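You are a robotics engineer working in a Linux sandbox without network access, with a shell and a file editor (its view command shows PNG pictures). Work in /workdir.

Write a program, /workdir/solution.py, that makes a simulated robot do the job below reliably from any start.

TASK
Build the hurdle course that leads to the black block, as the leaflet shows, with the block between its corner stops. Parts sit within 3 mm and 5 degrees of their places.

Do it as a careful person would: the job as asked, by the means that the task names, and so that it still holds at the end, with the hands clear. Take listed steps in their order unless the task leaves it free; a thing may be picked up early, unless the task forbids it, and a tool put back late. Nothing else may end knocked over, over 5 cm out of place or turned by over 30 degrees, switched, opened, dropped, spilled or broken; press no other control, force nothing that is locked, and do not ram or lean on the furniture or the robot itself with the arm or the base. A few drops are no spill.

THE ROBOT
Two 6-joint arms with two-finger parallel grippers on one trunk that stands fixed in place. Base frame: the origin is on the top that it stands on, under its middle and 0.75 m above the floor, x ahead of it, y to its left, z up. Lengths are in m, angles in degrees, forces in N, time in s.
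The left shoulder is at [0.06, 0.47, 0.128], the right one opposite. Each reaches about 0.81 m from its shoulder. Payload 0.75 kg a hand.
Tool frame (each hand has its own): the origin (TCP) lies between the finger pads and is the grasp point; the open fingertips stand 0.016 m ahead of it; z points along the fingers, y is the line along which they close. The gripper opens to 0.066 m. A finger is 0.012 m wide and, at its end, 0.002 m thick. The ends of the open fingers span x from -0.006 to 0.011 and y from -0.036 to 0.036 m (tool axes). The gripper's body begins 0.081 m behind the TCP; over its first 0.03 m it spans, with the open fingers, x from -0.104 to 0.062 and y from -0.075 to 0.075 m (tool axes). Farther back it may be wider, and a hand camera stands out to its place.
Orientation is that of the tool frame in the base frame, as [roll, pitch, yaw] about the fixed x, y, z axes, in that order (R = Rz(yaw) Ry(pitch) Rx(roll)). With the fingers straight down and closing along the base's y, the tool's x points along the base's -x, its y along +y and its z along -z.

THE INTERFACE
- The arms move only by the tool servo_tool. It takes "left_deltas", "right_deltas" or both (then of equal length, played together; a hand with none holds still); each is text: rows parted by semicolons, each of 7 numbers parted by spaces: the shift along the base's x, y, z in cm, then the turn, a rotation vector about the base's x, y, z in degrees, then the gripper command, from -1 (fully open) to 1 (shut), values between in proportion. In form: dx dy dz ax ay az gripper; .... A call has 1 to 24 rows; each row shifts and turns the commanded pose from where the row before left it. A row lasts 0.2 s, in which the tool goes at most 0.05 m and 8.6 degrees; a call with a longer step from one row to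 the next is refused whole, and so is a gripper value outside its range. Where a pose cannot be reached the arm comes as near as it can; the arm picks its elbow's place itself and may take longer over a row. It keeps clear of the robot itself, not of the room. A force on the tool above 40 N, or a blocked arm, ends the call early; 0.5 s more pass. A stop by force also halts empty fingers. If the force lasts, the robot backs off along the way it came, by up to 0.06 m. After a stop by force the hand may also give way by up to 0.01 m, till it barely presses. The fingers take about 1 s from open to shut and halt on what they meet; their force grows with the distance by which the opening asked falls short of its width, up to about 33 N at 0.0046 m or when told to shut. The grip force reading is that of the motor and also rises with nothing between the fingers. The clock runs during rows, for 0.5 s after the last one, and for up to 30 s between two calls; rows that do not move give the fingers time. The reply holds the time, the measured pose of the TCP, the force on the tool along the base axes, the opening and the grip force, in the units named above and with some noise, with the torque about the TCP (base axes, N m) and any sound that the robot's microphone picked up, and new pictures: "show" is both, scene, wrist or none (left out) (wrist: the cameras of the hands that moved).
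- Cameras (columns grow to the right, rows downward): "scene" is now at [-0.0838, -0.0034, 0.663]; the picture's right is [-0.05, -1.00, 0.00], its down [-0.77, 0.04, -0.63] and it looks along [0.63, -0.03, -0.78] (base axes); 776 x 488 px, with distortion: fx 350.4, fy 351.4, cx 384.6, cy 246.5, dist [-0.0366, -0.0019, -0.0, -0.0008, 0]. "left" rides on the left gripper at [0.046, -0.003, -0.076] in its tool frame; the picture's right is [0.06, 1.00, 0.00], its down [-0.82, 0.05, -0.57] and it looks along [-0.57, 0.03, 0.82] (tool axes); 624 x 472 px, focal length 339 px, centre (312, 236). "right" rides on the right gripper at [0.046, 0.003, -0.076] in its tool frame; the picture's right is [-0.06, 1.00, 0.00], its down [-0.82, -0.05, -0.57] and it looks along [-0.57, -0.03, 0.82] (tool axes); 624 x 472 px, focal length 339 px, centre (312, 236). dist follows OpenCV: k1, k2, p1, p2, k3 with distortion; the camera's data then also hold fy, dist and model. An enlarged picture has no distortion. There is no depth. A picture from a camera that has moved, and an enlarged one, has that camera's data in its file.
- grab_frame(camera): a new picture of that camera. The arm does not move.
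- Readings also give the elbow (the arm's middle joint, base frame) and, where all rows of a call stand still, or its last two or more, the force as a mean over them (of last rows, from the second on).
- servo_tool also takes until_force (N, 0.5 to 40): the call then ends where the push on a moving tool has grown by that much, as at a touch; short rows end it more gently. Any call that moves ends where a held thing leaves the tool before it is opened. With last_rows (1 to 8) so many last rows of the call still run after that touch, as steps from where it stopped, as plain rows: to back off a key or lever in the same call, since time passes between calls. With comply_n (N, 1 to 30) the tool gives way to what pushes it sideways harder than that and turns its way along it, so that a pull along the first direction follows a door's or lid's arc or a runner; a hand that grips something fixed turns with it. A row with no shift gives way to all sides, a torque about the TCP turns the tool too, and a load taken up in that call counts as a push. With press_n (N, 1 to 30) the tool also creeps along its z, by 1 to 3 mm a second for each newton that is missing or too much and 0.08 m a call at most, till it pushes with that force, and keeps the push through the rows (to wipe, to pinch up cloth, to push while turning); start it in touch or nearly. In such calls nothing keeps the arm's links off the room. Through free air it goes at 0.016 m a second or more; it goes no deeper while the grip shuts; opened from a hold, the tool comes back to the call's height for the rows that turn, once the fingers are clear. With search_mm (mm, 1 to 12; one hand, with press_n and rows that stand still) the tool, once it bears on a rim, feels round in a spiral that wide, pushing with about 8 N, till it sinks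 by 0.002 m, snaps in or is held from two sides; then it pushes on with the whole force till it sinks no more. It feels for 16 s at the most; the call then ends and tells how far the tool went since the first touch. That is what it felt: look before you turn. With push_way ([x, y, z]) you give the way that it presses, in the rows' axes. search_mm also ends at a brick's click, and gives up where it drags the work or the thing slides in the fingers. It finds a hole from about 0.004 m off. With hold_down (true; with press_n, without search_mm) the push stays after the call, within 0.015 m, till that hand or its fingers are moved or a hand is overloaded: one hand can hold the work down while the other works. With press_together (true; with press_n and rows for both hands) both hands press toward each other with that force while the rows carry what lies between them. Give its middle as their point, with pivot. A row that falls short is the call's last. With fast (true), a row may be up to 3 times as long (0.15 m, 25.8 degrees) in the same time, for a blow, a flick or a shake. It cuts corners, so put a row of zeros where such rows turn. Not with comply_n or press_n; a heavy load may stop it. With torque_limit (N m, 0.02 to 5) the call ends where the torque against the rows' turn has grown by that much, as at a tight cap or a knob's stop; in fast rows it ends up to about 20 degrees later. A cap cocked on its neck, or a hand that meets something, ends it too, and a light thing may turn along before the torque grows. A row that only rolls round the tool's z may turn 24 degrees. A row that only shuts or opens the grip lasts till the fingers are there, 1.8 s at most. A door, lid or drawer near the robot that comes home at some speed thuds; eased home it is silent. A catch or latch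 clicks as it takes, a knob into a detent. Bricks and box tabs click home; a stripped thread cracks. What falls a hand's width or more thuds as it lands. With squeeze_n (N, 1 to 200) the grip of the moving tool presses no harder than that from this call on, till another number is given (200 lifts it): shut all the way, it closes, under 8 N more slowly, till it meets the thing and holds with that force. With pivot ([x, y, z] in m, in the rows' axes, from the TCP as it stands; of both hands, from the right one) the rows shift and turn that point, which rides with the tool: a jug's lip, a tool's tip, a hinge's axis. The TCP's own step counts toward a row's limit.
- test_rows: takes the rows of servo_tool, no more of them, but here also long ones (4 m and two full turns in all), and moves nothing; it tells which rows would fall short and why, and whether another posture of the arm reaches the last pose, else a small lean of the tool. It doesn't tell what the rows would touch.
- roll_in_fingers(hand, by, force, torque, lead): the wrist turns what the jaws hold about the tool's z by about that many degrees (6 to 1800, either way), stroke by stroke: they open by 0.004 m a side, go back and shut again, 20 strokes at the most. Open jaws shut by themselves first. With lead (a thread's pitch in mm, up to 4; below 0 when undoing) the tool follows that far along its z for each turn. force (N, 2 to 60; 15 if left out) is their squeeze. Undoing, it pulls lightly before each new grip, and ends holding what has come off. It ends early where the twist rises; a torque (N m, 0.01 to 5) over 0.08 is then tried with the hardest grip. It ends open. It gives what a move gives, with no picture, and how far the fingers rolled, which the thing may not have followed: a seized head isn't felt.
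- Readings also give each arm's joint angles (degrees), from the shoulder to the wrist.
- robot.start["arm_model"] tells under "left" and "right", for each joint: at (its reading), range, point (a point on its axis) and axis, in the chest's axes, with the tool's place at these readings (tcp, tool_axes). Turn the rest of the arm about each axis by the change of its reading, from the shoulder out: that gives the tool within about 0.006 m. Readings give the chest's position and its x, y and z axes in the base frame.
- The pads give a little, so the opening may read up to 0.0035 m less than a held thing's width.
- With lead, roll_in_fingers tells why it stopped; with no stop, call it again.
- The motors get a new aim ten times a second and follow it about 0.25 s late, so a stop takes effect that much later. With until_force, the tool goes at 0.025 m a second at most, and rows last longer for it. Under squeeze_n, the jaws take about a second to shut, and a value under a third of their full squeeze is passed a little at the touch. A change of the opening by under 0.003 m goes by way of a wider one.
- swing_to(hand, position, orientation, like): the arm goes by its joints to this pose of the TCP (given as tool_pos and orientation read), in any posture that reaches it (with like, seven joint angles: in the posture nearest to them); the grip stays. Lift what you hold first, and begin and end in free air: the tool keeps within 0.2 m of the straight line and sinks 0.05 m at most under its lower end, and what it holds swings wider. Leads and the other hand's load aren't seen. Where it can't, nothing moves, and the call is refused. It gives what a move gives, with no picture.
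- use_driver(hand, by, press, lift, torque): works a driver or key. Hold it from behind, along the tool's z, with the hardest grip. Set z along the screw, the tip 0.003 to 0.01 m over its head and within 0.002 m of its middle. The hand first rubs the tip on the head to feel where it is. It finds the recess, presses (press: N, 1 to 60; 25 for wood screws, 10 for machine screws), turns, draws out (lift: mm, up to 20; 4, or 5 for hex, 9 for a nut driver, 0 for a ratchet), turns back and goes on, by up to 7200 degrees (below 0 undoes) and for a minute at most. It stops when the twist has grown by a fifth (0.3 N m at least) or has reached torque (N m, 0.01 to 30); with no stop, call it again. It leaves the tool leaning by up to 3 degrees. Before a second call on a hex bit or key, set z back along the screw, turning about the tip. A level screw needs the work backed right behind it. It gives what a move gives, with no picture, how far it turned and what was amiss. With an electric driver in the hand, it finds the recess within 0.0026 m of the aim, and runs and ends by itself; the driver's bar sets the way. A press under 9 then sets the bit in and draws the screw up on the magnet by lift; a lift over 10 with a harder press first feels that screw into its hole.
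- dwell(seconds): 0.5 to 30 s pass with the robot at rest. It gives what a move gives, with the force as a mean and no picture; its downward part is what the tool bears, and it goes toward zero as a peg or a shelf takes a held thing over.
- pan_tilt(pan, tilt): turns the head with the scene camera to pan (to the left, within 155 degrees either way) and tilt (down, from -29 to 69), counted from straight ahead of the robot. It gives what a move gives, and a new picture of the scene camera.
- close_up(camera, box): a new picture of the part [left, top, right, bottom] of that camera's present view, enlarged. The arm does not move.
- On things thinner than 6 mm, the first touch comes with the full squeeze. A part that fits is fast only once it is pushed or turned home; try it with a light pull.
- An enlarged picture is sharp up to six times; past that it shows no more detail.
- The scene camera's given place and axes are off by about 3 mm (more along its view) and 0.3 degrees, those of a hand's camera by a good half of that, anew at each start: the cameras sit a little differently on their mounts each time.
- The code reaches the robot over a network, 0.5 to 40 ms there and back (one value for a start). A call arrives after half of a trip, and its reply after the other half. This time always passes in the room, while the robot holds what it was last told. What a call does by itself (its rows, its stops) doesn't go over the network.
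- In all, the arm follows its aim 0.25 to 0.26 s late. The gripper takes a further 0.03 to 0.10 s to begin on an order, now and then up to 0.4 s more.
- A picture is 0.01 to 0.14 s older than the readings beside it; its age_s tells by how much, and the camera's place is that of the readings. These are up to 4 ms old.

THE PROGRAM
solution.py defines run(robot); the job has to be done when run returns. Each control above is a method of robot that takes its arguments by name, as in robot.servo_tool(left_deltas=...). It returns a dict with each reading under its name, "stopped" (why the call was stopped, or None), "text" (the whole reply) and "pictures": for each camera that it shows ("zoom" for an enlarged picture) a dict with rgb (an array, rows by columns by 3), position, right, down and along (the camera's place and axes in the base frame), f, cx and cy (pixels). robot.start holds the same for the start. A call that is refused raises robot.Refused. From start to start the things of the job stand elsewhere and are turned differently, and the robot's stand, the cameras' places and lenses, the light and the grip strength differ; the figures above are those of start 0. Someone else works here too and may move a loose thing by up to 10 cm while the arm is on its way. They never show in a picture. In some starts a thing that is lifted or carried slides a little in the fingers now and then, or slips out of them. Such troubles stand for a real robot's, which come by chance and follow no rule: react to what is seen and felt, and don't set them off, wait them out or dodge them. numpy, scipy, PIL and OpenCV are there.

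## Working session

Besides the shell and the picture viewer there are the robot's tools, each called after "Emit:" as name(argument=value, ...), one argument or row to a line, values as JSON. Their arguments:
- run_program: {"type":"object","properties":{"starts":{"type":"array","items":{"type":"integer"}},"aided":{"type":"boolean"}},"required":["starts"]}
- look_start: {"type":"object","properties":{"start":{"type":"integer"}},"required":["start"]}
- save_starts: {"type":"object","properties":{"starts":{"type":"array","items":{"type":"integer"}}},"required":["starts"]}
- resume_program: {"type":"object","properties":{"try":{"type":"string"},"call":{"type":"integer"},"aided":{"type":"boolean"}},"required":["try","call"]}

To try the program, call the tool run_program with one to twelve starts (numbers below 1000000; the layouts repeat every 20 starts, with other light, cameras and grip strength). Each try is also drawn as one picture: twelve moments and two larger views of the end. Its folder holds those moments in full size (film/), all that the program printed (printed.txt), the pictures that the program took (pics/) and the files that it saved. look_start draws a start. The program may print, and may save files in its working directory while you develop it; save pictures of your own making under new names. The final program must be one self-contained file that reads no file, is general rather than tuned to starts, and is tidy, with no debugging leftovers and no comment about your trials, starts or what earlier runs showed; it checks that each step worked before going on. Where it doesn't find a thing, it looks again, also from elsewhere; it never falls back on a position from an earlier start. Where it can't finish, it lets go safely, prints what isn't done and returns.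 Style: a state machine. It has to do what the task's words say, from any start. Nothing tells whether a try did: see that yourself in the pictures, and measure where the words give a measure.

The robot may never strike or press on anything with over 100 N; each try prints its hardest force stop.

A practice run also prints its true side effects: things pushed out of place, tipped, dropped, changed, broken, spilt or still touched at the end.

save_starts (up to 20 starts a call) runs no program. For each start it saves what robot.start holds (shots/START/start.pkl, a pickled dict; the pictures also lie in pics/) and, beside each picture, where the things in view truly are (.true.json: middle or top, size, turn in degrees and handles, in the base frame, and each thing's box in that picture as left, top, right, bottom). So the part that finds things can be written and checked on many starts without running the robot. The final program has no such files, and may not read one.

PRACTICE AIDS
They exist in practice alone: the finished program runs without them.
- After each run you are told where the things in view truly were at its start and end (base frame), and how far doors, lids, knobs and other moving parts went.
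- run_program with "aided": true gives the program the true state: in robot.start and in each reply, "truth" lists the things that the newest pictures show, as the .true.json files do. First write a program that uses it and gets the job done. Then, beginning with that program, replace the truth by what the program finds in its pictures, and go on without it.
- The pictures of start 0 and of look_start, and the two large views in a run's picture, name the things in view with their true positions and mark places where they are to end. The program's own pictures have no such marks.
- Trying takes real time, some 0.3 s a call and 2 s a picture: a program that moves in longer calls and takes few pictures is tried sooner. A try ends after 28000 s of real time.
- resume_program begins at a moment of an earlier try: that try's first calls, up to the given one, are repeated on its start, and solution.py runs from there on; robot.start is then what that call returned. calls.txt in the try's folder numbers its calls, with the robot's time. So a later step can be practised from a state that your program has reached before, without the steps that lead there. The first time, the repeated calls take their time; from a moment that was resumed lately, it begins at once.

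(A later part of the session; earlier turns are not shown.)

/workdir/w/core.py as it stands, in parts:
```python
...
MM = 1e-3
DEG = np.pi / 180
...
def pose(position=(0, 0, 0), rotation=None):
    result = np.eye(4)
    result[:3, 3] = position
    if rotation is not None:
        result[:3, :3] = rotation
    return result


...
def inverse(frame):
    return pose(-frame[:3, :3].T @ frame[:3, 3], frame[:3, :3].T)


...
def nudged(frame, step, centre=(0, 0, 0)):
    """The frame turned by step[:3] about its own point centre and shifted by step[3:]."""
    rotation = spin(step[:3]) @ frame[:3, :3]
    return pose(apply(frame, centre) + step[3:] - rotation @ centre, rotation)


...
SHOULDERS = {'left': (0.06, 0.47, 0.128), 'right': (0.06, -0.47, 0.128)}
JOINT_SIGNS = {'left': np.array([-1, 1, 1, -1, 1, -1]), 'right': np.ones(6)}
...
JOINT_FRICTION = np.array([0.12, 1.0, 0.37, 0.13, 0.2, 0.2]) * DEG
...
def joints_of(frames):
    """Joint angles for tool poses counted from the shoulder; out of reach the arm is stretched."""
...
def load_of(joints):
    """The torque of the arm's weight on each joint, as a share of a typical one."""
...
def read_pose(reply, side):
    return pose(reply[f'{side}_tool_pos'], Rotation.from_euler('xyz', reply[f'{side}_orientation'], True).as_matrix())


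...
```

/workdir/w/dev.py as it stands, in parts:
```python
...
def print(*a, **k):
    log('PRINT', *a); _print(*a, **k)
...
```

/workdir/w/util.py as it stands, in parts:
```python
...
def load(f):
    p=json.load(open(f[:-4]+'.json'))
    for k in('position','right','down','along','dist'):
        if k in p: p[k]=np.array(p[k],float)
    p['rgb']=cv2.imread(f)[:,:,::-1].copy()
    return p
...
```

```bash
cd /workdir; cat > w/mv.py <<'E'
import pickle,sys,numpy as np
sys.path.insert(0,'w'); from core import *
np.set_printoptions(precision=2,suppress=True,linewidth=200)
d=pickle.load(open(sys.argv[1]+'/calls.pkl','rb')); a,b=int(sys.argv[2]),int(sys.argv[3])
for n,side,reading,way,cmd,free,stride,miss in d['moves']:
    if a<=n<=b:
        print(n,side[0],int(free),int(stride/MM),'q',(reading/DEG).round(0),'way',way.astype(int),'cmd-q',None if cmd is None else ((cmd-reading)/DEG).round(2),'miss',(miss/DEG).round(2))
E
python w/mv.py runs/009_start1 660 700;  python w/mv.py runs/009_start1 905 945
```

```text
660 r 1 10 q [ 37.  25. 102.  50.  25. -65.] way [ 1  1 -1 -1 -1  1] cmd-q [-0.11 -0.33 -0.43  0.64 -0.12 -0.8 ] miss [-0.16  0.1  -0.04  0.82  0.08 -0.91]
661 r 1 10 q [ 37.  25. 102.  50.  25. -66.] way [-1  1 -1  1  1 -1] cmd-q [-0.48 -0.29 -0.39  1.03  0.31 -1.34] miss [ 0.14  0.07  0.03  0.66  0.   -0.31]
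662 r 1 10 q [ 37.  25. 102.  51.  25. -67.] way [ 1  1  1  1  1 -1] cmd-q [-0.2  -0.24  0.18  0.28  0.3  -0.57] miss [-0.12  0.06 -0.2  -0.41 -0.01  0.7 ]
663 r 1 10 q [ 37.  25. 102.  50.  25. -65.] way [-1  1 -1 -1  1  1] cmd-q [-0.59 -0.33 -0.38  0.98  0.28 -1.44] miss [-0.08 -0.08  0.01  0.85 -0.02 -1.23]
665 r 0 3 q [ 36.  23. 100.  44.  28. -59.] way [-1 -1 -1 -1  1  1] cmd-q [-0.22 -2.98 -0.37 -0.28  0.58  0.22] miss [ 0.35 -0.29  0.03 -0.74  0.34  0.75]
669 r 1 32 q [ 74.  58.  32. -37.  82.  79.] way [ 1  1 -1 -1 -1  1] cmd-q [ 0.02 -1.09  1.1  -0.6  -1.03  0.68] miss [ 0.19 -0.34  1.53 -0.54 -0.94  1.2 ]
673 r 1 10 q [ 72.  62.  25. -30.  86.  74.] way [-1  1 -1  1  1 -1] cmd-q [-0.17 -1.91  2.11  0.21 -0.95  0.56] miss [ 0.4  -0.87  2.22  0.31 -1.27  1.51]
674 r 1 10 q [ 72.  64.  17. -29.  89.  72.] way [ 1 -1  1  1 -1  1] cmd-q None miss [ 0.44 -2.82 10.23 -0.41 -4.58  2.79]
678 r 1 32 q [ 38.  23.  93.  27.  39. -43.] way [-1  1  1  1 -1 -1] cmd-q [ 0.34  0.5   0.48 -1.16 -2.02  0.82] miss [ 0.59  1.44  0.29 -1.76 -1.46  1.45]
681 r 1 10 q [ 38.  26.  93.  29.  37. -44.] way [ 1  1 -1 -1 -1  1] cmd-q [ 0.57  0.76 -0.6  -1.96 -1.3   1.51] miss [ 0.59  1.41 -0.84 -2.08 -0.45  1.72]
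682 r 1 10 q [ 38.  26.  93.  28.  37. -43.] way [ 1  1 -1 -1 -1  1] cmd-q [ 0.58  0.84 -0.9  -1.89 -1.54  1.45] miss [ 0.28  1.17 -0.81 -1.69 -0.36  1.34]
683 r 1 10 q [ 38.  27.  93.  28.  37. -43.] way [ 1  1 -1 -1 -1  1] cmd-q [ 0.5   0.68 -0.97 -1.97 -1.64  1.38] miss [-0.02  0.69 -0.56 -1.45 -0.18  0.95]
684 r 1 10 q [ 38.  27.  93.  28.  36. -43.] way [-1  1 -1 -1 -1  1] cmd-q [ 0.22  0.78 -1.18 -1.82 -1.29  1.67] miss [ 0.15  0.48 -0.46 -0.98  0.32  0.92]
685 r 1 10 q [ 38.  27.  92.  27.  37. -42.] way [ 1  1 -1 -1  1  1] cmd-q [ 0.28  0.73 -1.   -1.45 -0.91  1.17] miss [-0.23  0.1   0.04 -0.29 -0.79  0.1 ]
686 r 1 10 q [ 38.  28.  93.  27.  37. -42.] way [-1  1  1 -1 -1  1] cmd-q [ 0.16  0.6   0.07 -1.78 -1.71  1.38] miss [-0.03 -0.11 -0.36 -0.38 -0.36  0.23]
689 r 1 10 q [ 37.  25. 100.  49.  27. -65.] way [-1 -1  1  1 -1 -1] cmd-q [-0.01 -1.76  0.16 -0.62 -1.67  0.47] miss [-0.18  0.96  0.   -0.92 -0.11  0.78]
690 r 1 10 q [ 37.  26. 101.  48.  27. -63.] way [-1  1  1 -1 -1  1] cmd-q [ 0.14  0.65  0.02 -1.43 -1.72  0.92] miss [ 0.12 -0.02 -0.14  0.26 -0.07 -0.41]
691 r 1 10 q [ 37.  25. 100.  49.  27. -64.] way [ 1 -1 -1  1 -1 -1] cmd-q [ 0.23 -1.7  -0.67 -0.89 -1.62  0.48] miss [-0.1   0.7   0.33 -0.86  0.09  0.48]
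692 r 1 10 q [ 37.  26. 101.  48.  28. -63.] way [-1  1  1 -1  1  1] cmd-q [ 0.05  0.76 -0.16 -1.05 -1.1   0.57] miss [-0.07  0.11 -0.21  0.43 -0.73 -0.45]
693 r 1 10 q [ 37.  26. 100.  49.  27. -64.] way [-1  1 -1  1 -1 -1] cmd-q [ 0.14  0.61 -0.81 -1.27 -1.99  0.91] miss [ 0.07 -0.14 -0.08 -0.93 -0.35  0.58]
694 r 1 10 q [ 37.  25. 100.  48.  27. -65.] way [ 1 -1 -1 -1 -1  1] cmd-q [ 0.38 -1.8  -0.71 -1.53 -1.95  1.36] miss [ 0.13  0.28  0.09 -0.37 -0.02  0.67]
695 r 0 3 q [ 37.  26. 100.  49.  26. -64.] way [ 1  1  1  1 -1  1] cmd-q [ 0.33  0.73 -0.11 -1.   -1.47  0.7 ] miss [-0.02  0.09  0.01 -0.34  0.47 -0.32]
697 r 0 10 q [ 34.  16. 106.  44.  31. -60.] way [-1 -1  1 -1  1  1] cmd-q [ 0.   -1.56  0.41 -0.82 -1.47  0.16] miss [-0.12  0.16  0.54  0.62 -0.77 -0.86]
700 r 1 32 q [-81. -18.  97.   1. 102. -18.] way [-1 -1 -1 -1  1  1] cmd-q [ 1.09 -1.49  0.8  -1.32 -1.18  0.98] miss [ 0.96 -0.36  1.56  0.26 -0.56 -0.05]
906 r 1 32 q [ 74.  58.  30. -37.  83.  79.] way [ 1  1 -1 -1 -1  1] cmd-q [ 0.1  -0.84  0.43 -0.49 -0.76  0.36] miss [-0.11 -0.13  1.52  0.77 -0.72 -0.16]
910 r 1 10 q [ 71.  63.  20. -29.  88.  73.] way [-1  1 -1  1  1 -1] cmd-q [-0.13 -0.16 -1.19 -0.21  0.32  0.02] miss [-0.05  0.68 -0.43  0.69 -0.06 -0.56]
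911 r 1 10 q [ 71.  63.  21. -29.  88.  73.] way [-1  1 -1  1  1 -1] cmd-q [-0.16  0.35 -1.93  0.08  0.57 -0.41] miss [-0.04  0.88 -0.85  0.66  0.24 -0.67]
912 r 1 10 q [ 71.  64.  19. -29.  89.  72.] way [-1  1 -1  1  1 -1] cmd-q [-0.16 -0.53 -0.43  0.15 -0.31 -0.12] miss [-0.01 -0.32  0.97  0.4  -0.83 -0.06]
913 r 1 10 q [ 71.  64.  21. -28.  88.  72.] way [-1 -1  1  1 -1 -1] cmd-q [-0.12 -2.7  -0.86 -0.03  0.17 -0.08] miss [ 0.04  0.22 -0.77 -0.09  0.55  0.03]
914 r 1 10 q [ 71.  64.  19. -29.  89.  72.] way [ 1  1 -1 -1  1 -1] cmd-q [ 0.12 -0.64 -0.33 -0.41 -0.12 -0.01] miss [ 0.   -0.17  0.75  0.48 -0.32  0.08]
915 r 1 10 q [ 71.  63.  22. -28.  88.  73.] way [ 1 -1  1  1 -1 -1] cmd-q [ 0.09 -1.72 -2.39 -0.25  0.66 -0.41] miss [-0.03  1.02 -1.98 -0.24  0.72 -0.39]
919 r 1 10 q [ 71.  64.  19. -28.  89.  71.] way [-1  1 -1  1  1 -1] cmd-q [-0.11  0.83 -3.27 -0.08  1.13 -0.63] miss [ 0.02  1.44 -2.5   0.12  1.19 -0.29]
920 r 1 10 q [ 71.  65.  17. -28.  90.  71.] way [ 1  1 -1  1  1 -1] cmd-q [ 0.16 -0.03 -1.54 -0.1   0.41 -0.33] miss [ 0.07  0.25 -0.46  0.    0.14  0.24]
921 r 1 10 q [ 71.  65.  17. -28.  90.  71.] way [ 1  1 -1  1  1  1] cmd-q [ 0.13  0.04 -1.93 -0.1   0.67 -0.23] miss [-0.01  0.12 -0.52 -0.01  0.29 -0.62]
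922 r 1 10 q [ 71.  66.  16. -28.  91.  71.] way [ 1  1 -1  1  1 -1] cmd-q [ 0.06 -0.36 -0.85 -0.08  0.07 -0.11] miss [-0.07 -0.37  0.87  0.02 -0.54  0.27]
923 r 1 10 q [ 71.  65.  15. -27.  91.  71.] way [-1 -1  1  1 -1  1] cmd-q [-0.16 -2.34  0.33 -0.25 -0.36 -0.05] miss [-0.05  0.09  1.05 -0.16 -0.62 -0.12]
924 r 1 10 q [ 71.  66.  16. -28.  90.  71.] way [-1  1  1 -1 -1  1] cmd-q [-0.22 -0.76 -0.2  -0.43 -0.25 -0.02] miss [-0.06 -0.48  0.21  0.13 -0.19  0.01]
925 r 0 3 q [ 71.  65.  20. -28.  88.  72.] way [-1 -1  1 -1 -1  1] cmd-q [-0.26 -3.36  3.   -0.05 -1.99  0.88] miss [-0.06 -1.01  3.24  0.41 -1.78  0.9 ]
926 r 0 3 q [ 71.  65.  16. -28.  91.  71.] way [-1  1 -1  1  1 -1] cmd-q [-0.23  0.37 -3.13 -0.08  1.23 -0.77] miss [-0.03  2.5  -4.82  0.1   2.33 -1.33]
930 r 1 10 q [ 71.  63.  24. -29.  86.  73.] way [ 1 -1  1 -1 -1  1] cmd-q [ 0.2  -2.87 -0.57 -0.2   0.22  0.07] miss [ 0.12 -0.52 -0.33  0.27  0.43  0.1 ]
931 r 1 10 q [ 71.  62.  24. -29.  86.  73.] way [ 1 -1 -1  1  1  1] cmd-q [ 0.23 -2.25 -1.77 -0.13  0.69 -0.14] miss [ 0.06  0.42 -0.36  0.09  0.39 -0.2 ]
932 r 1 10 q [ 72.  62.  24. -29.  86.  73.] way [ 1  1 -1  1  1 -1] cmd-q [ 0.18 -0.16 -2.19 -0.16  0.76 -0.41] miss [-0.04  0.43 -0.49 -0.01  0.15 -0.24]
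933 r 1 10 q [ 71.  62.  23. -29.  86.  73.] way [-1  1 -1  1  1 -1] cmd-q [-0.08 -0.11 -1.93 -0.23  0.79 -0.14] miss [ 0.12  0.16  0.09 -0.07  0.06  0.22]
934 r 1 10 q [ 72.  64.  21. -29.  88.  72.] way [ 1  1  1 -1  1  1] cmd-q [ 0.04 -2.03  2.09 -0.1  -1.27  0.72] miss [-0.15 -1.88  2.59  0.16 -2.05  0.82]
935 r 1 10 q [ 72.  62.  25. -29.  86.  73.] way [-1 -1  1  1 -1  1] cmd-q [-0.14 -2.17 -1.61 -0.2   0.37 -0.24] miss [-0.03  0.17 -1.42  0.01  0.25 -0.45]
939 r 1 10 q [ 73.  58.  34. -34.  80.  77.] way [ 1 -1  1 -1 -1  1] cmd-q [ 0.09 -2.55 -0.74 -0.46  0.03  0.38] miss [ 0.03 -0.37 -0.23 -0.3  -0.3   0.48]
940 r 1 10 q [ 73.  58.  34. -35.  80.  78.] way [ 1 -1 -1 -1 -1  1] cmd-q [ 0.1  -2.53 -1.7  -0.46 -0.05  0.27] miss [ 0.02 -0.05  0.25 -0.05 -0.15  0.05]
941 r 1 10 q [ 73.  58.  34. -35.  80.  78.] way [ 1 -1  1 -1 -1  1] cmd-q [ 0.06 -2.51 -0.34 -0.35 -0.12  0.17] miss [-0.04  0.01  0.35  0.1  -0.1  -0.09]
942 r 1 10 q [ 73.  58.  33. -35.  80.  78.] way [-1 -1  1  1 -1  1] cmd-q [-0.17 -2.54  0.01 -0.15 -0.22  0.11] miss [-0.04 -0.03  0.42  0.09 -0.12 -0.08]
943 r 1 10 q [ 73.  58.  34. -35.  80.  78.] way [-1 -1  1  1 -1  1] cmd-q [-0.22 -2.49 -0.24 -0.08 -0.12 -0.08] miss [-0.06  0.04 -0.15  0.08  0.08 -0.2 ]
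944 r 1 10 q [ 73.  58.  33. -35.  80.  78.] way [-1  1 -1  1  1 -1] cmd-q [-0.25 -0.52 -0.98 -0.18  0.27 -0.06] miss [-0.04 -0.07  0.77 -0.08 -0.2   0.13]
945 r 0 3 q [ 73.  59.  36. -35.  78.  79.] way [-1  1  1 -1 -1  1] cmd-q [-0.23 -0.73 -0.18 -0.15  0.15 -0.05] miss [ 0.01 -0.22  0.03  0.22  0.28 -0.02]
```

```bash
cd /workdir; python w/mv.py runs/009_start4 370 412;  python w/mv.py runs/009_start4 482 541
```

```text
371 l 1 32 q [-73.  36.  60.   3.  83. -71.] way [-1  1  1  1 -1 -1] cmd-q [-0.17 -0.55  0.43  0.09 -0.44 -0.13] miss [-0.25  0.12  0.52  0.04 -0.15  0.21]
375 l 1 10 q [-73.  36.  63.   4.  80. -72.] way [-1  1  1  1 -1 -1] cmd-q [-0.03 -0.17 -0.19 -0.03 -0.12  0.06] miss [ 0.09  0.4  -0.43 -0.12  0.28  0.23]
376 l 1 10 q [-73.  36.  63.   3.  80. -72.] way [ 1  1 -1 -1  1  1] cmd-q [ 0.22 -0.32 -0.89 -0.08  0.38  0.27] miss [-0.06 -0.07 -0.27 -0.05  0.17 -0.02]
377 l 1 10 q [-73.  36.  63.   4.  80. -71.] way [-1 -1 -1 -1  1  1] cmd-q [-0.09 -2.62 -0.93 -0.14  0.28 -0.03] miss [-0.04 -0.1  -0.09 -0.07 -0.07 -0.3 ]
378 l 1 10 q [-73.  36.  62.   3.  80. -71.] way [-1 -1 -1 -1 -1 -1] cmd-q [-0.11 -2.6  -0.65 -0.16  0.03 -0.2 ] miss [-0.02 -0.    0.26 -0.04  0.21 -0.21]
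379 l 1 10 q [-73.  36.  63.   3.  80. -71.] way [-1 -1  1 -1  1 -1] cmd-q [-0.11 -2.52 -0.19 -0.07  0.54 -0.37] miss [-0.01  0.08 -0.11  0.09  0.24 -0.21]
380 l 1 10 q [-73.  36.  63.   3.  80. -72.] way [-1  1 -1  1  1 -1] cmd-q [-0.16 -0.38 -0.76 -0.06  0.43 -0.24] miss [-0.05 -0.07 -0.06 -0.05 -0.05  0.09]
384 l 1 10 q [-73.  36.  63.   4.  80. -72.] way [-1 -1  1  1 -1 -1] cmd-q [-0.33 -2.69 -0.07  0.37 -0.24 -0.51] miss [-0.18 -0.15  0.1   0.42 -0.23 -0.25]
385 l 1 10 q [-74.  36.  63.   4.  80. -72.] way [-1 -1  1  1 -1 -1] cmd-q [-0.28 -2.75 -0.05  0.24 -0.19 -0.34] miss [ 0.01 -0.09  0.04 -0.04  0.    0.12]
386 l 1 10 q [-74.  36.  63.   4.  80. -72.] way [-1 -1  1  1 -1 -1] cmd-q [-0.22 -2.76 -0.12  0.11 -0.12 -0.28] miss [ 0.06 -0.03 -0.06 -0.14  0.07  0.08]
387 l 1 10 q [-74.  36.  63.   4.  80. -72.] way [ 1 -1 -1 -1  1 -1] cmd-q [ 0.29 -2.72 -0.59 -0.22  0.22  0.06] miss [ 0.06  0.04  0.15 -0.14 -0.23  0.36]
388 l 1 10 q [-73.  36.  63.   4.  79. -72.] way [ 1  1  1 -1 -1  1] cmd-q [ 0.17 -0.41 -0.5  -0.11  0.32  0.23] miss [-0.11 -0.05 -0.4   0.08  0.46  0.2 ]
389 l 1 10 q [-74.  36.  63.   4.  79. -72.] way [-1 -1 -1  1  1  1] cmd-q [-0.15 -2.58 -1.    0.25  0.6   0.37] miss [ 0.09  0.15 -0.38  0.12  0.33  0.18]
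390 l 0 3 q [-74.  36.  64.   4.  78. -72.] way [ 1  1  1  1 -1  1] cmd-q [ 0.31  0.16  0.52  0.1  -0.67 -0.01] miss [ 0.12  0.56  0.94 -0.13 -0.85 -0.34]
391 l 0 3 q [-73.  36.  62.   4.  81. -72.] way [ 1 -1 -1 -1  1 -1] cmd-q [ 0.05 -2.73 -0.97  0.04  0.59 -0.22] miss [-0.14 -0.12 -0.04  0.17  0.07 -0.21]
395 l 1 10 q [-73.  36.  63.   3.  79. -72.] way [-1 -1  1 -1 -1 -1] cmd-q [-0.19 -2.87  0.07 -0.   -0.09 -0.12] miss [-0.03 -0.26  0.49  0.13 -0.26 -0.11]
396 l 1 10 q [-73.  35.  64.   3.  79. -72.] way [-1 -1  1  1 -1 -1] cmd-q [-0.22 -2.9   0.08  0.38 -0.08 -0.2 ] miss [-0.03 -0.08  0.19  0.16 -0.05 -0.11]
397 l 1 10 q [-74.  35.  64.   4.  79. -72.] way [-1 -1  1  1 -1 -1] cmd-q [-0.14 -2.85  0.05 -0.14 -0.06 -0.07] miss [ 0.07  0.03  0.01 -0.49  0.01  0.11]
398 l 1 10 q [-73.  35.  64.   4.  79. -72.] way [ 1  1  1 -1 -1 -1] cmd-q [ 0.17 -0.36 -0.17  0.06 -0.01 -0.16] miss [-0.02  0.03 -0.22  0.09  0.06 -0.06]
399 l 1 10 q [-73.  35.  63.   4.  79. -72.] way [ 1  1 -1  1 -1 -1] cmd-q [ 0.16 -0.48 -0.58  0.05  0.04  0.08] miss [-0.02 -0.11  0.35  0.02  0.06  0.22]
400 l 1 10 q [-73.  35.  64.   4.  79. -72.] way [ 1 -1  1  1 -1  1] cmd-q [ 0.15 -2.68 -0.17  0.02  0.01  0.17] miss [-0.02  0.18 -0.04 -0.03 -0.01 -0.16]
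404 l 1 10 q [-73.  35.  64.   4.  79. -72.] way [ 1  1 -1 -1  1  1] cmd-q [ 0.14 -0.35 -0.67  0.04  0.27  0.24] miss [-0.01  0.11 -0.02 -0.01 -0.26  0.04]
405 l 1 10 q [-73.  36.  63.   4.  79. -72.] way [ 1  1 -1 -1 -1  1] cmd-q [ 0.1  -0.78  0.03  0.03 -0.44  0.24] miss [-0.04 -0.41  0.7  -0.01 -0.45  0.  ]
406 l 1 10 q [-73.  36.  63.   4.  79. -72.] way [-1 -1  1 -1 -1  1] cmd-q [-0.13 -3.05  0.5   0.   -0.56  0.11] miss [ 0.02 -0.34  0.66 -0.03 -0.26 -0.13]
407 l 1 10 q [-73.  36.  63.   4.  79. -72.] way [ 1 -1  1 -1 -1  1] cmd-q [ 0.15 -3.2   0.7  -0.09 -0.64  0.03] miss [ 0.05 -0.22  0.54 -0.1  -0.13 -0.1 ]
408 l 1 10 q [-73.  35.  64.   4.  79. -72.] way [ 1 -1  1 -1 -1  1] cmd-q [ 0.15 -3.03  0.33 -0.17 -0.41 -0.06] miss [ 0.01  0.13 -0.15 -0.1   0.21 -0.12]
409 l 1 10 q [-73.  35.  64.   3.  79. -72.] way [ 1  1 -1 -1  1  1] cmd-q [-0.   -0.63 -0.4   0.04  0.08 -0.16] miss [-0.15  0.07 -0.06  0.19 -0.23 -0.12]
410 l 0 3 q [-73.  36.  66.   3.  76. -72.] way [-1  1  1  1 -1  1] cmd-q [-0.18 -0.27 -0.28  0.11  0.03 -0.1 ] miss [-0.04  0.38 -0.63  0.09  0.47  0.04]
412 l 0 10 q [-73.  34.  54.   3.  90. -72.] way [-1  1 -1  1  1  1] cmd-q [-0.18 -0.44 -0.72  0.06  0.16 -0.19] miss [-0.05  0.19 -0.33  0.04  0.03 -0.06]
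482 l 1 32 q [-72.  25.  81.   4.  73.  20.] way [-1  1 -1  1  1 -1] cmd-q [-0.15 -0.35 -0.59 -0.19  0.06  0.11] miss [ 0.3   0.33  0.06 -0.11 -0.19  0.36]
486 l 1 10 q [-72.  26.  83.   4.  70.  20.] way [ 1  1  1 -1 -1  1] cmd-q [ 0.18 -0.26 -0.16 -0.2  -0.01  0.11] miss [ 0.27  0.16 -0.24 -0.11  0.23  0.45]
487 l 1 10 q [-72.  26.  83.   4.  70.  20.] way [ 1  1 -1 -1  1  1] cmd-q [ 0.1  -0.38 -0.91 -0.26  0.44  0.13] miss [-0.03 -0.09 -0.31 -0.09  0.35  0.15]
488 l 1 10 q [-72.  26.  83.   4.  70.  21.] way [-1 -1 -1 -1  1  1] cmd-q [-0.22 -2.3  -1.13 -0.15  0.65  0.  ] miss [-0.01  0.12 -0.29  0.09  0.28 -0.1 ]
489 l 1 10 q [-72.  26.  82.   4.  71.  21.] way [-1  1 -1  1  1  1] cmd-q [-0.26 -0.4  -0.74 -0.14  0.24 -0.13] miss [-0.05 -0.04  0.34  0.03 -0.36 -0.15]
490 l 1 10 q [-72.  26.  82.   3.  71.  21.] way [-1 -1  1  1 -1 -1] cmd-q [-0.25 -2.35 -0.26 -0.03  0.01 -0.17] miss [ 0.   -0.02 -0.15  0.12  0.07 -0.21]
491 l 1 10 q [-72.  26.  82.   4.  71.  21.] way [-1 -1 -1  1  1 -1] cmd-q [-0.23 -2.34 -0.91  0.03  0.22 -0.31] miss [ 0.02  0.01 -0.11  0.08 -0.09 -0.19]
495 l 1 10 q [-72.  26.  83.   4.  71.  21.] way [-1 -1  1  1  1 -1] cmd-q [-0.29 -2.3  -0.53  0.16  0.31 -0.64] miss [-0.05  0.03 -0.3   0.15  0.07 -0.37]
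496 l 1 10 q [-72.  26.  82.   4.  71.  20.] way [-1  1 -1  1  1 -1] cmd-q [-0.25 -0.28 -1.03  0.06  0.38 -0.18] miss [ 0.03  0.11 -0.14 -0.08  0.08  0.38]
497 l 1 10 q [-72.  26.  82.   4.  71.  20.] way [ 1  1 -1 -1  1  1] cmd-q [ 0.14 -0.25 -0.99 -0.25  0.36  0.18] miss [ 0.03  0.06  0.01 -0.07 -0.01  0.28]
498 l 1 10 q [-72.  26.  82.   4.  71.  20.] way [ 1  1 -1 -1  1  1] cmd-q [ 0.14 -0.23 -0.92 -0.3   0.32  0.38] miss [ 0.01  0.03  0.07 -0.07 -0.04  0.26]
499 l 1 10 q [-72.  26.  82.   4.  71.  21.] way [ 1  1  1 -1  1  1] cmd-q [ 0.03 -0.22 -0.59 -0.24  0.27 -0.07] miss [-0.11  0.02 -0.12  0.05 -0.06 -0.4 ]
500 l 1 10 q [-72.  26.  82.   4.  71.  20.] way [-1  1 -1 -1  1 -1] cmd-q [-0.2  -0.37 -0.85 -0.14  0.02  0.08] miss [ 0.06 -0.16  0.09  0.11 -0.27  0.34]
501 l 0 3 q [-72.  27.  83.   4.  69.  21.] way [ 1  1  1  1 -1  1] cmd-q [-0.03  0.3   0.26  0.18 -0.94 -0.01] miss [-0.08  0.65  0.83  0.1  -0.93 -0.03]
502 l 0 3 q [-72.  26.  82.   4.  71.  21.] way [-1 -1 -1  1  1  1] cmd-q [-0.25 -2.43 -0.97  0.08  0.27 -0.34] miss [-0.04 -0.12 -0.11  0.01  0.2  -0.35]
506 l 1 10 q [-72.  26.  83.   4.  70.  21.] way [-1 -1  1  1 -1 -1] cmd-q [-0.21 -2.38 -0.42 -0.01 -0.03 -0.2 ] miss [-0.   -0.07  0.15 -0.09 -0.02 -0.2 ]
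507 l 1 10 q [-72.  26.  83.   4.  70.  21.] way [-1 -1  1 -1 -1 -1] cmd-q [-0.21 -2.37 -0.38 -0.25 -0.03 -0.36] miss [-0.   -0.01  0.07 -0.09  0.   -0.2 ]
508 l 1 10 q [-72.  26.  83.   3.  70.  21.] way [-1 -1  1 -1 -1 -1] cmd-q [-0.24 -2.36 -0.3  -0.08 -0.05 -0.42] miss [-0.03  0.01  0.09  0.15 -0.03 -0.11]
509 l 1 10 q [-72.  26.  83.   4.  69.  21.] way [-1 -1  1  1 -1 -1] cmd-q [-0.25 -2.3  -0.34  0.05  0.01 -0.47] miss [-0.02  0.07 -0.02  0.05  0.06 -0.06]
510 l 1 10 q [-72.  26.  83.   4.  69.  21.] way [-1  1  1  1 -1 -1] cmd-q [-0.24 -0.33 -0.66 -0.2   0.31 -0.48] miss [ 0.01  0.01 -0.32 -0.24  0.31 -0.03]
511 l 1 10 q [-72.  26.  83.   4.  69.  21.] way [-1  1 -1 -1  1 -1] cmd-q [-0.29 -0.32 -0.91 -0.07  0.2  -0.35] miss [-0.04  0.01 -0.04  0.04  0.13  0.12]
515 l 1 10 q [-72.  26.  83.   4.  69.  20.] way [-1 -1  1  1  1 -1] cmd-q [-0.31 -2.34 -0.56 -0.02  0.31 -0.43] miss [-0.03 -0.03  0.03  0.13  0.14 -0.05]
516 l 1 10 q [-72.  26.  83.   4.  69.  20.] way [-1 -1  1  1  1 -1] cmd-q [-0.34 -2.32 -0.6   0.07  0.43 -0.36] miss [-0.03  0.01 -0.03  0.12  0.15  0.06]
517 l 1 10 q [-72.  26.  83.   4.  70.  20.] way [-1 -1 -1  1  1 -1] cmd-q [-0.31 -2.23 -0.89  0.17  0.44 -0.28] miss [0.02 0.09 0.01 0.12 0.04 0.09]
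518 l 1 10 q [-72.  26.  83.   4.  70.  20.] way [-1  1 -1  1  1 -1] cmd-q [-0.19 -0.21 -0.92 -0.01  0.36 -0.01] miss [ 0.13  0.12 -0.03 -0.15 -0.08  0.29]
519 l 1 10 q [-72.  26.  83.   4.  70.  20.] way [ 1  1 -1 -1 -1  1] cmd-q [ 0.05 -0.18 -0.89 -0.03  0.12  0.1 ] miss [ 0.    0.05  0.03  0.05 -0.13  0.09]
520 l 1 10 q [-72.  26.  83.   4.  70.  21.] way [ 1  1  1 -1 -1  1] cmd-q [-0.02 -0.1  -0.64  0.01  0.05  0.01] miss [-0.07  0.09 -0.04  0.05 -0.09 -0.08]
521 l 0 3 q [-71.  26.  84.   4.  68.  21.] way [-1  1  1  1 -1  1] cmd-q [-0.36  0.77 -0.06  0.07 -0.55 -0.35] miss [-0.14  0.89  0.56  0.05 -0.62 -0.37]
522 l 0 3 q [-72.  25.  83.   4.  70.  21.] way [-1 -1 -1  1  1 -1] cmd-q [-0.26 -2.15 -1.36 -0.15  0.68 -0.27] miss [-0.05  0.1  -0.46 -0.17  0.31 -0.21]
526 l 1 10 q [-71.  25.  83.   3.  69.  21.] way [ 1 -1  1 -1 -1 -1] cmd-q [-0.09 -2.18 -0.1  -0.01 -0.4  -0.31] miss [-0.09  0.06  0.53 -0.01 -0.47 -0.24]
527 l 1 10 q [-71.  25.  84.   3.  69.  21.] way [-1  1  1 -1 -1 -1] cmd-q [-0.32 -0.12 -0.11 -0.02 -0.32 -0.49] miss [-0.11 -0.01  0.2  -0.02 -0.07 -0.23]
528 l 1 10 q [-71.  26.  84.   3.  69.  21.] way [-1  1  1 -1 -1 -1] cmd-q [-0.38 -0.26 -0.05 -0.08 -0.24 -0.64] miss [-0.08 -0.15  0.1  -0.06  0.07 -0.19]
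529 l 1 10 q [-71.  26.  84.   3.  69.  21.] way [-1 -1  1 -1  1 -1] cmd-q [-0.44 -2.28 -0.14 -0.06  0.17 -0.42] miss [-0.08 -0.08 -0.07  0.01 -0.19  0.18]
530 l 1 10 q [-72.  26.  84.   3.  69.  21.] way [-1 -1 -1 -1 -1  1] cmd-q [-0.42 -2.3  -0.8  -0.03 -0.34  0.08] miss [ 0.01 -0.04  0.1   0.03 -0.08  0.06]
534 l 1 10 q [-72.  25.  84.   4.  68.  21.] way [ 1 -1  1 -1 -1  1] cmd-q [-0.01 -2.32 -0.12 -0.21  0.1  -0.04] miss [ 0.07 -0.02  0.   -0.18  0.42 -0.11]
535 l 1 10 q [-72.  25.  84.   3.  68.  21.] way [ 1 -1  1 -1  1  1] cmd-q [ 0.06 -2.26 -0.55 -0.31  0.54 -0.13] miss [ 0.08  0.05 -0.43 -0.14  0.33 -0.12]
536 l 1 10 q [-71.  25.  84.   3.  69.  21.] way [ 1  1 -1 -1  1  1] cmd-q [ 0.04 -0.25 -0.87 -0.3   0.24 -0.19] miss [-0.01 -0.02 -0.05 -0.01 -0.24 -0.08]
537 l 1 10 q [-71.  25.  84.   3.  69.  21.] way [ 1 -1 -1 -1 -1  1] cmd-q [-0.1  -2.32 -0.5   0.03 -0.09 -0.29] miss [-0.14 -0.05  0.35  0.32 -0.09 -0.12]
538 l 1 10 q [-71.  25.  84.   3.  68.  21.] way [-1 -1  1  1 -1  1] cmd-q [-0.49 -2.31 -0.28  0.24  0.02 -0.37] miss [-0.07 -0.01  0.16  0.22  0.1  -0.11]
539 l 1 10 q [-71.  25.  84.   3.  68.  21.] way [-1 -1  1  1  1  1] cmd-q [-0.48 -2.26 -0.29  0.18  0.44 -0.3 ] miss [-0.01  0.05  0.02 -0.02  0.15  0.05]
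540 l 0 3 q [-72.  26.  85.   4.  66.  21.] way [-1  1  1  1 -1  1] cmd-q [-0.32 -0.07 -0.27 -0.11 -0.24 -0.1 ] miss [ 0.16  0.19  0.02 -0.29 -0.24  0.21]
```

```bash
cd /workdir; cat > w/jd.py <<'E'
import pickle,sys,numpy as np
sys.path.insert(0,'w'); from core import *
np.set_printoptions(precision=2,suppress=True,linewidth=220)
def load(run):
    d=pickle.load(open(run+'/calls.pkl','rb')); free={m[0]:m[5] for m in d['moves']}
    out={'left':[], 'right':[]}; cmd={}; 
    for n,name,k,r in d['calls']:
        if name=='swing_to':
            s=k['hand']; cmd[s]=pose(k['position'],Rotation.from_euler('xyz',k['orientation'],True).as_matrix())
            out[s].append(dict(n=n,C=joints_of(inverse(pose(SHOULDERS[s]))@cmd[s])[None],q=joints_of(inverse(pose(SHOULDERS[s]))@read_pose(r,s)),free=False,t=r['t'],J=np.delete(r[s+'_joint angles'],2)*JOINT_SIGNS[s]*DEG,w=r[s+'_gripper_width']))
        if name=='servo_tool':
            s='left' if 'left_deltas' in k else 'right'
            R=np.array([[float(x) for x in l.split()] for l in k[s+'_deltas'].split(';')]); C=[]
            for row in R:
                cmd[s]=nudged(cmd[s],np.r_[row[3:6]*DEG,row[:3]/100]); C.append(joints_of(inverse(pose(SHOULDERS[s]))@cmd[s]))
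            out[s].append(dict(n=n,C=np.array(C),q=joints_of(inverse(pose(SHOULDERS[s]))@read_pose(r,s)),free=free.get(n,False),t=r['t'],J=np.delete(r[s+'_joint angles'],2)*JOINT_SIGNS[s]*DEG,w=r[s+'_gripper_width']))
    return out
if __name__=='__main__':
    o=load(sys.argv[1]); a,b=int(sys.argv[3]),int(sys.argv[4])
    L=o[sys.argv[2]]
    for p,e in zip(L,L[1:]):
        if a<=e['n']<=b:
            print(e['n'],len(e['C']),'dc',(e['C'][-1]-p['C'][-1])/DEG,'dq',(e['q']-p['q'])/DEG,'c-q',(e['C'][-1]-e['q'])/DEG, 'J-q',(e['J']-e['q'])/DEG)
E
python w/jd.py runs/009_start4 left 371 410
```

```text
371 3 dc [ -0.     1.91  10.17  -0.   -10.23  -0.06] dq [  0.08  -0.89  10.55  -0.25 -10.44   0.02] c-q [-0.17 -0.55  0.43  0.09 -0.44 -0.13] J-q [-0.06  0.05 -0.08  0.03  0.05 -0.01]
375 3 dc [-0.3   0.35  2.57  0.16 -2.72 -0.08] dq [-0.44 -0.03  3.19  0.29 -3.03 -0.26] c-q [-0.03 -0.17 -0.19 -0.03 -0.12  0.06] J-q [-0.03  0.08 -0.07 -0.06  0.08  0.05]
376 3 dc [ 0.41  0.32 -0.86 -0.11  0.62  0.46] dq [ 0.15  0.47 -0.16 -0.07  0.12  0.24] c-q [ 0.22 -0.32 -0.9  -0.08  0.38  0.27] J-q [ 0.02  0.01 -0.01  0.01  0.07  0.  ]
377 3 dc [-0.34 -2.27 -0.22 -0.04  0.13 -0.01] dq [-0.02  0.03 -0.19  0.03  0.24  0.28] c-q [-0.09 -2.62 -0.93 -0.14  0.28 -0.03] J-q [ 0.04 -0.02 -0.02 -0.01  0.03  0.02]
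378 2 dc [-0.03 -0.08 -0.07 -0.06 -0.53 -0.26] dq [-0.02 -0.1  -0.34 -0.04 -0.28 -0.09] c-q [-0.11 -2.6  -0.65 -0.16  0.04 -0.2 ] J-q [-0.04 -0.02  0.12 -0.08 -0.09  0.11]
379 3 dc [-0.02 -0.    0.83 -0.03  0.47 -0.17] dq [-0.01 -0.08  0.37 -0.12 -0.03 -0.01] c-q [-0.11 -2.52 -0.19 -0.07  0.54 -0.36] J-q [-0.02 -0.04  0.05 -0.05 -0.06  0.11]
380 3 dc [-0.01  2.3  -0.62  0.15  0.2  -0.16] dq [ 0.03  0.15 -0.05  0.14  0.3  -0.29] c-q [-0.16 -0.38 -0.76 -0.06  0.43 -0.24] J-q [ 0.04 -0.09  0.11  0.01 -0.05  0.11]
384 3 dc [-0.2  -2.37  0.78  0.5  -0.84 -0.31] dq [-0.03 -0.06  0.09  0.07 -0.16 -0.04] c-q [-0.32 -2.68 -0.07  0.37 -0.24 -0.51] J-q [-0.03 -0.03  0.01  0.05  0.    0.05]
385 2 dc [-0.14 -0.12  0.08  0.32 -0.19 -0.2 ] dq [-0.19 -0.05  0.06  0.46 -0.24 -0.37] c-q [-0.27 -2.75 -0.05  0.24 -0.19 -0.34] J-q [-0.04  0.02 -0.05 -0.01  0.04  0.12]
386 2 dc [ 0.01 -0.08  0.03 -0.03  0.    0.09] dq [-0.04 -0.06  0.1   0.1  -0.07  0.04] c-q [-0.22 -2.76 -0.12  0.11 -0.12 -0.28] J-q [ 0.    0.09 -0.05 -0.11  0.11  0.08]
387 3 dc [ 0.51 -0.02 -0.69 -0.33  0.64  0.06] dq [ 0.   -0.07 -0.21  0.    0.3  -0.28] c-q [ 0.29 -2.72 -0.6  -0.22  0.22  0.06] J-q [ 0.   -0.05  0.07 -0.11  0.01  0.17]
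388 3 dc [ 0.05  2.39  0.64 -0.11 -0.58  0.33] dq [ 0.17  0.09  0.55 -0.22 -0.68  0.16] c-q [ 0.17 -0.41 -0.51 -0.11  0.32  0.23] J-q [ 0.04  0.07 -0.09 -0.09  0.09  0.1 ]
389 3 dc [-0.51 -2.36 -0.52  0.33  0.4   0.16] dq [-0.2  -0.2  -0.02 -0.03  0.12  0.02] c-q [-0.14 -2.58 -1.    0.25  0.6   0.37] J-q [ 0.04  0.06 -0.06  0.04  0.07  0.08]
390 8 dc [ 0.43  2.89  2.1   0.1  -2.55  0.11] dq [-0.02  0.15  0.58  0.25 -1.28  0.48] c-q [ 0.31  0.16  0.51  0.1  -0.67 -0.01] J-q [ 0.06  0.01  0.05 -0.11 -0.05 -0.  ]
391 6 dc [-0.01 -2.97 -3.22 -0.36  3.83 -0.29] dq [ 0.24 -0.08 -1.74 -0.31  2.56 -0.08] c-q [ 0.06 -2.73 -0.97  0.04  0.6  -0.22] J-q [ 0.02 -0.01 -0.01 -0.   -0.01  0.08]
395 3 dc [-0.28 -0.31  2.26 -0.35 -2.36 -0.04] dq [-0.03 -0.17  1.23 -0.3  -1.68 -0.14] c-q [-0.19 -2.87  0.07 -0.   -0.09 -0.11] J-q [ 0.04 -0.04 -0.03 -0.1   0.07  0.12]
396 2 dc [-0.02 -0.21  0.32  0.36 -0.21 -0.09] dq [ 0.   -0.18  0.3  -0.03 -0.21  0.  ] c-q [-0.22 -2.9   0.08  0.38 -0.08 -0.2 ] J-q [ 0.04 -0.06  0.06 -0.07 -0.02  0.02]
397 2 dc [-0.03 -0.06  0.15  0.13 -0.04 -0.09] dq [-0.1  -0.11  0.18  0.65 -0.06 -0.22] c-q [-0.14 -2.85  0.05 -0.14 -0.06 -0.07] J-q [ 0.04 -0.05 -0.02 -0.12 -0.06  0.04]
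398 3 dc [ 0.4   2.48  0.   -0.38  0.01  0.09] dq [ 0.09 -0.    0.23 -0.58 -0.04  0.18] c-q [ 0.17 -0.36 -0.18  0.06 -0.01 -0.15] J-q [ 0.06 -0.04  0.05 -0.04 -0.01  0.07]
399 3 dc [-0.01  0.03 -0.98  0.06  0.04 -0.05] dq [-0.    0.15 -0.57  0.07 -0.   -0.29] c-q [ 0.16 -0.48 -0.58  0.05  0.04  0.08] J-q [ 0.06  0.01 -0.08 -0.11 -0.01  0.15]
400 3 dc [-0.01 -2.49  0.8   0.01  0.04  0.48] dq [ 0.   -0.29  0.39  0.05  0.07  0.39] c-q [ 0.15 -2.68 -0.17  0.01  0.01  0.17] J-q [-0.04  0.    0.03 -0.06  0.02 -0.03]
404 3 dc [ 0.06  2.47 -0.69 -0.08  0.64  0.16] dq [ 0.07  0.15 -0.19 -0.1   0.39  0.09] c-q [ 0.14 -0.35 -0.67  0.03  0.27  0.24] J-q [-0.01 -0.04  0.02  0.04  0.03 -0.02]
405 2 dc [-0.01  0.09 -0.01 -0.01 -0.51  0.03] dq [ 0.02  0.52 -0.71 -0.    0.19  0.04] c-q [ 0.1  -0.78  0.03  0.03 -0.43  0.24] J-q [-0.04 -0.06  0.04  0.05 -0.06  0.04]
406 3 dc [-0.29 -2.34  0.5  -0.   -0.32  0.  ] dq [-0.06 -0.07  0.03  0.03 -0.19  0.14] c-q [-0.13 -3.05  0.5  -0.   -0.56  0.11] J-q [0.02 0.01 0.   0.02 0.03 0.11]
407 3 dc [ 0.26 -0.27  0.32 -0.03 -0.21 -0.11] dq [-0.02 -0.12  0.12  0.07 -0.13 -0.03] c-q [ 0.15 -3.2   0.69 -0.09 -0.64  0.04] J-q [ 0.05 -0.07  0.08 -0.05 -0.04  0.14]
408 2 dc [ 0.04 -0.17  0.32 -0.08 -0.11 -0.08] dq [ 0.04 -0.35  0.69  0.   -0.34  0.02] c-q [ 0.15 -3.02  0.32 -0.17 -0.4  -0.06] J-q [ 0.01  0.08 -0.11 -0.05  0.    0.12]
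409 3 dc [ 0.01  2.47 -0.82 -0.08  0.94 -0.09] dq [ 0.16  0.07 -0.1  -0.29  0.45  0.01] c-q [ 0.   -0.62 -0.4   0.04  0.09 -0.16] J-q [-0.05  0.02  0.08  0.04 -0.04  0.02]
410 7 dc [-0.28  0.64  2.58  0.18 -3.23 -0.12] dq [-0.1   0.28  2.45  0.1  -3.17 -0.18] c-q [-0.18 -0.26 -0.28  0.11  0.03 -0.1 ] J-q [ 0.05  0.04 -0.17 -0.06  0.13  0.09]
```

```bash
cd /workdir; cat > w/jd2.py <<'E'
from jd import *
rows=[]
for run in ('runs/009_start4','runs/009_start1'):
    o=load(run)
    for s,L in o.items():
        for p,e in zip(L,L[1:]):
            dc=(e['C']-p['C'][-1])/DEG
            if abs(dc).max()<1e-3 and e['w']>0.03 and p['w']>0.03: rows.append((e['J']-p['J'])/DEG)
rows=np.array(rows); print(len(rows)); print(rows[:25]); print(rows.std(0))
# long monotone moves
for run in ('runs/009_start4','runs/009_start1'):
    o=load(run)
    for s,L in o.items():
        for j in range(6):
            X=[];Y=[]
            for p,e in zip(L,L[1:]):
                if not e['free'] or e['q'][2]<45*DEG or e['q'][4]<40*DEG: continue
                C=np.r_[p['C'][-1,j],e['C'][:,j]]/DEG; d=np.diff(C); d=d[abs(d)>1e-3]
                if len(d)==0: continue
                k=len(d)-1
                while k>0 and d[k-1]*d[-1]>0: k-=1
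                run_=d[k:].sum()
                if abs(run_)>2*JOINT_FRICTION[j]/DEG+0.3:
                    X.append((np.sign(run_),load_of(e['q'])[j],abs(run_)-2*JOINT_FRICTION[j]/DEG,abs(d[-1]),len(e['C'])));Y.append((e['C'][-1,j]-e['q'][j])/DEG)
            X=np.array(X);Y=np.array(Y)
            A=np.c_[np.ones(len(X)),X[:,0],X[:,1],X[:,0]*abs(X[:,1])]
            c=np.linalg.lstsq(A,Y,rcond=None)[0]; r=Y-A@c
            big=X[:,2]>1.5
            print(run[-6:],s,j,len(Y),'c',c,'sd %.3f'%r.std(),'big mean*sgn %.2f sd %.2f | small %.2f sd %.2f'%((r*X[:,0])[big].mean(),r[big].std(),(r*X[:,0])[~big].mean(),r[~big].std()))
E
cd w; sed -i "s#'w')#'/workdir/w')#" jd.py; cd ..; PYTHONPATH=w python w/jd2.py 2>&1 | grep -v Warn
```

```text
Traceback (most recent call last):
  File "/workdir/w/jd2.py", line 1, in <module>
    from jd import *
  File "/workdir/w/jd.py", line 2, in <module>
    sys.path.insert(0,'/workdir/w'); from core import *
                                     ^^^^^^^^^^^^^^^^^^
  File "/workdir/w/core.py", line 14, in <module>
    import cv2
ModuleNotFoundError: No module named 'cv2'
```

```bash
cd /workdir; echo $PYTHONPATH; python w/jd2.py 2>&1 | grep -v Warn
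```

```text
37
[[ 0.   0.1 -0.1  0.1  0.   0. ]
 [-0.1  0.3 -0.2  0.1  0.2  0.2]
 [ 0.   0.  -0.4  0.   0.5  0. ]
 [-0.1  0.   0.2  0.  -0.2  0.1]
 [ 0.   0.  -0.2  0.   0.3  0. ]
 [ 0.   0.  -0.1  0.   0.   0.1]
 [ 0.  -0.2  0.   0.   0.   0. ]
 [-0.1 -0.1 -0.1  0.2  0.1 -0.2]
 [ 0.  -0.2 -0.1  0.2  0.  -0.4]
 [ 0.  -0.1 -0.1  0.   0.   0. ]
 [ 0.  -0.1 -0.1  0.   0.   0. ]
 [ 0.   0.   0.1  0.  -0.2  0. ]
 [ 0.   0.  -0.8 -0.1  0.8 -0.4]
 [ 0.   0.   0.1  0.1  0.   0. ]
 [ 0.   0.   0.   0.   0.   0. ]
 [ 0.  -0.3  0.4  0.1  0.   0. ]
 [ 0.   0.  -0.3  0.   0.1  0. ]
 [-0.2  0.   0.6  0.4 -0.5 -0.2]
 [ 0.  -0.1 -0.1  0.   0.   0. ]
 [ 0.   0.   0.   0.   0.   0. ]
 [ 0.1  0.  -0.1 -0.1  0.   0.1]
 [-0.4  0.   0.1  0.  -0.1 -0.2]
 [ 0.   0.  -0.1  0.5  0.2 -0.2]
 [ 0.  -0.1 -0.5  0.   0.5  0. ]
 [ 0.1  0.  -0.1 -0.2  0.1  0.3]]
[0.09 0.1  0.24 0.16 0.22 0.18]
start4 left 0 34 c [-0.13  0.23  0.    0.  ] sd 0.278 big mean*sgn 0.02 sd 0.20 | small -0.04 sd 0.28
start4 left 1 41 c [-0.53  0.55 -0.85  0.57] sd 0.218 big mean*sgn 0.04 sd 0.28 | small -0.03 sd 0.14
start4 left 2 41 c [-0.16 -1.02 -0.35  1.44] sd 0.381 big mean*sgn 0.01 sd 0.42 | small -0.01 sd 0.25
start4 left 3 19 c [-0.07  0.12 -0.17  0.13] sd 0.116 big mean*sgn 0.01 sd 0.12 | small -0.02 sd 0.11
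start4 left 4 47 c [0.04 0.21 0.21 0.12] sd 0.234 big mean*sgn -0.02 sd 0.24 | small 0.05 sd 0.21
start4 left 5 29 c [-0.08  0.32  0.3  -0.78] sd 0.241 big mean*sgn -0.06 sd 0.22 | small 0.14 sd 0.26
start4 right 0 42 c [-0.03  0.18  0.    0.  ] sd 0.186 big mean*sgn 0.01 sd 0.19 | small -0.03 sd 0.17
start4 right 1 45 c [-0.33  0.29 -1.15  0.93] sd 0.204 big mean*sgn 0.02 sd 0.21 | small -0.04 sd 0.18
start4 right 2 55 c [ 1.44  0.04 -1.84  0.38] sd 0.299 big mean*sgn 0.01 sd 0.34 | small -0.02 sd 0.23
start4 right 3 29 c [-0.03  0.05  0.07  0.32] sd 0.122 big mean*sgn -0.01 sd 0.13 | small 0.01 sd 0.11
start4 right 4 73 c [-0.09  0.25  0.56  0.47] sd 0.246 big mean*sgn 0.03 sd 0.25 | small -0.05 sd 0.23
start4 right 5 41 c [-0.16  0.44 -0.57 -4.05] sd 0.272 big mean*sgn 0.04 sd 0.27 | small -0.13 sd 0.27
start1 left 0 31 c [-0.11  0.2   0.    0.  ] sd 0.234 big mean*sgn 0.01 sd 0.25 | small -0.02 sd 0.18
start1 left 1 23 c [-0.09  0.62 -1.03  0.31] sd 0.215 big mean*sgn 0.01 sd 0.22 | small -0.04 sd 0.17
start1 left 2 61 c [ 1.86  0.69 -2.48 -0.18] sd 0.381 big mean*sgn 0.05 sd 0.41 | small -0.04 sd 0.35
start1 left 3 19 c [-0.13  0.07 -0.5   0.03] sd 0.131 big mean*sgn -0.01 sd 0.12 | small 0.01 sd 0.14
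start1 left 4 49 c [ 0.17  0.25 -0.32  0.13] sd 0.278 big mean*sgn -0.01 sd 0.29 | small 0.02 sd 0.25
start1 left 5 32 c [-0.08  0.3  -0.89 -2.17] sd 0.316 big mean*sgn -0.01 sd 0.30 | small 0.02 sd 0.33
start1 right 0 63 c [-0.09  0.23  0.    0.  ] sd 0.287 big mean*sgn 0.04 sd 0.31 | small -0.09 sd 0.24
start1 right 1 58 c [ 0.28  0.48 -1.93  0.7 ] sd 0.249 big mean*sgn -0.02 sd 0.27 | small 0.04 sd 0.17
start1 right 2 77 c [ 0.45 -0.12 -0.79  0.64] sd 0.357 big mean*sgn -0.01 sd 0.31 | small 0.01 sd 0.39
start1 right 3 51 c [ 0.04  0.17 -0.24 -0.04] sd 0.178 big mean*sgn 0.01 sd 0.16 | small -0.01 sd 0.19
start1 right 4 74 c [ 0.04  0.26 -0.09  0.  ] sd 0.322 big mean*sgn 0.02 sd 0.30 | small -0.06 sd 0.35
start1 right 5 56 c [-0.04  0.1   0.18  0.47] sd 0.395 big mean*sgn 0.02 sd 0.40 | small -0.05 sd 0.38
```

```bash
cd /workdir; cat > solution.py <<'E'
import numpy as np
def run(robot):
    def show(tag, r):
        print(tag, r['t'], np.round(np.array(r['right_tool_pos'])*1000,1), r['right_orientation'], np.delete(r['right_joint angles'],2), r['right_wrist_force'], file=F)
    F=open('log.txt','w')
    show('swing', robot.swing_to(hand='right', position=[0.3,-0.1,0.25], orientation=[180,0,-120]))
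    z='0 0 0 0 0 0 -1'
    for i in range(10): show('z1', robot.servo_tool(right_deltas=z))
    for i in range(6): show('dw', robot.dwell(seconds=0.5))
    for i in range(6): show('z10', robot.servo_tool(right_deltas=';'.join([z]*10)))
    for i in range(20): show('dn', robot.servo_tool(right_deltas='0 0 -0.2 0 0 0 -1'))
    for i in range(6): show('dw', robot.dwell(seconds=0.5))
    for i in range(8): show('uf', robot.servo_tool(right_deltas='0 0 -0.2 0 0 0 -1', until_force=30))
    for i in range(6): show('z1', robot.servo_tool(right_deltas=z))
    for i in range(6): show('z1uf', robot.servo_tool(right_deltas=z, until_force=30))
    for i in range(6): show('z1left', robot.servo_tool(left_deltas=z))
    F.close()
E
```

```text
(no output)
```

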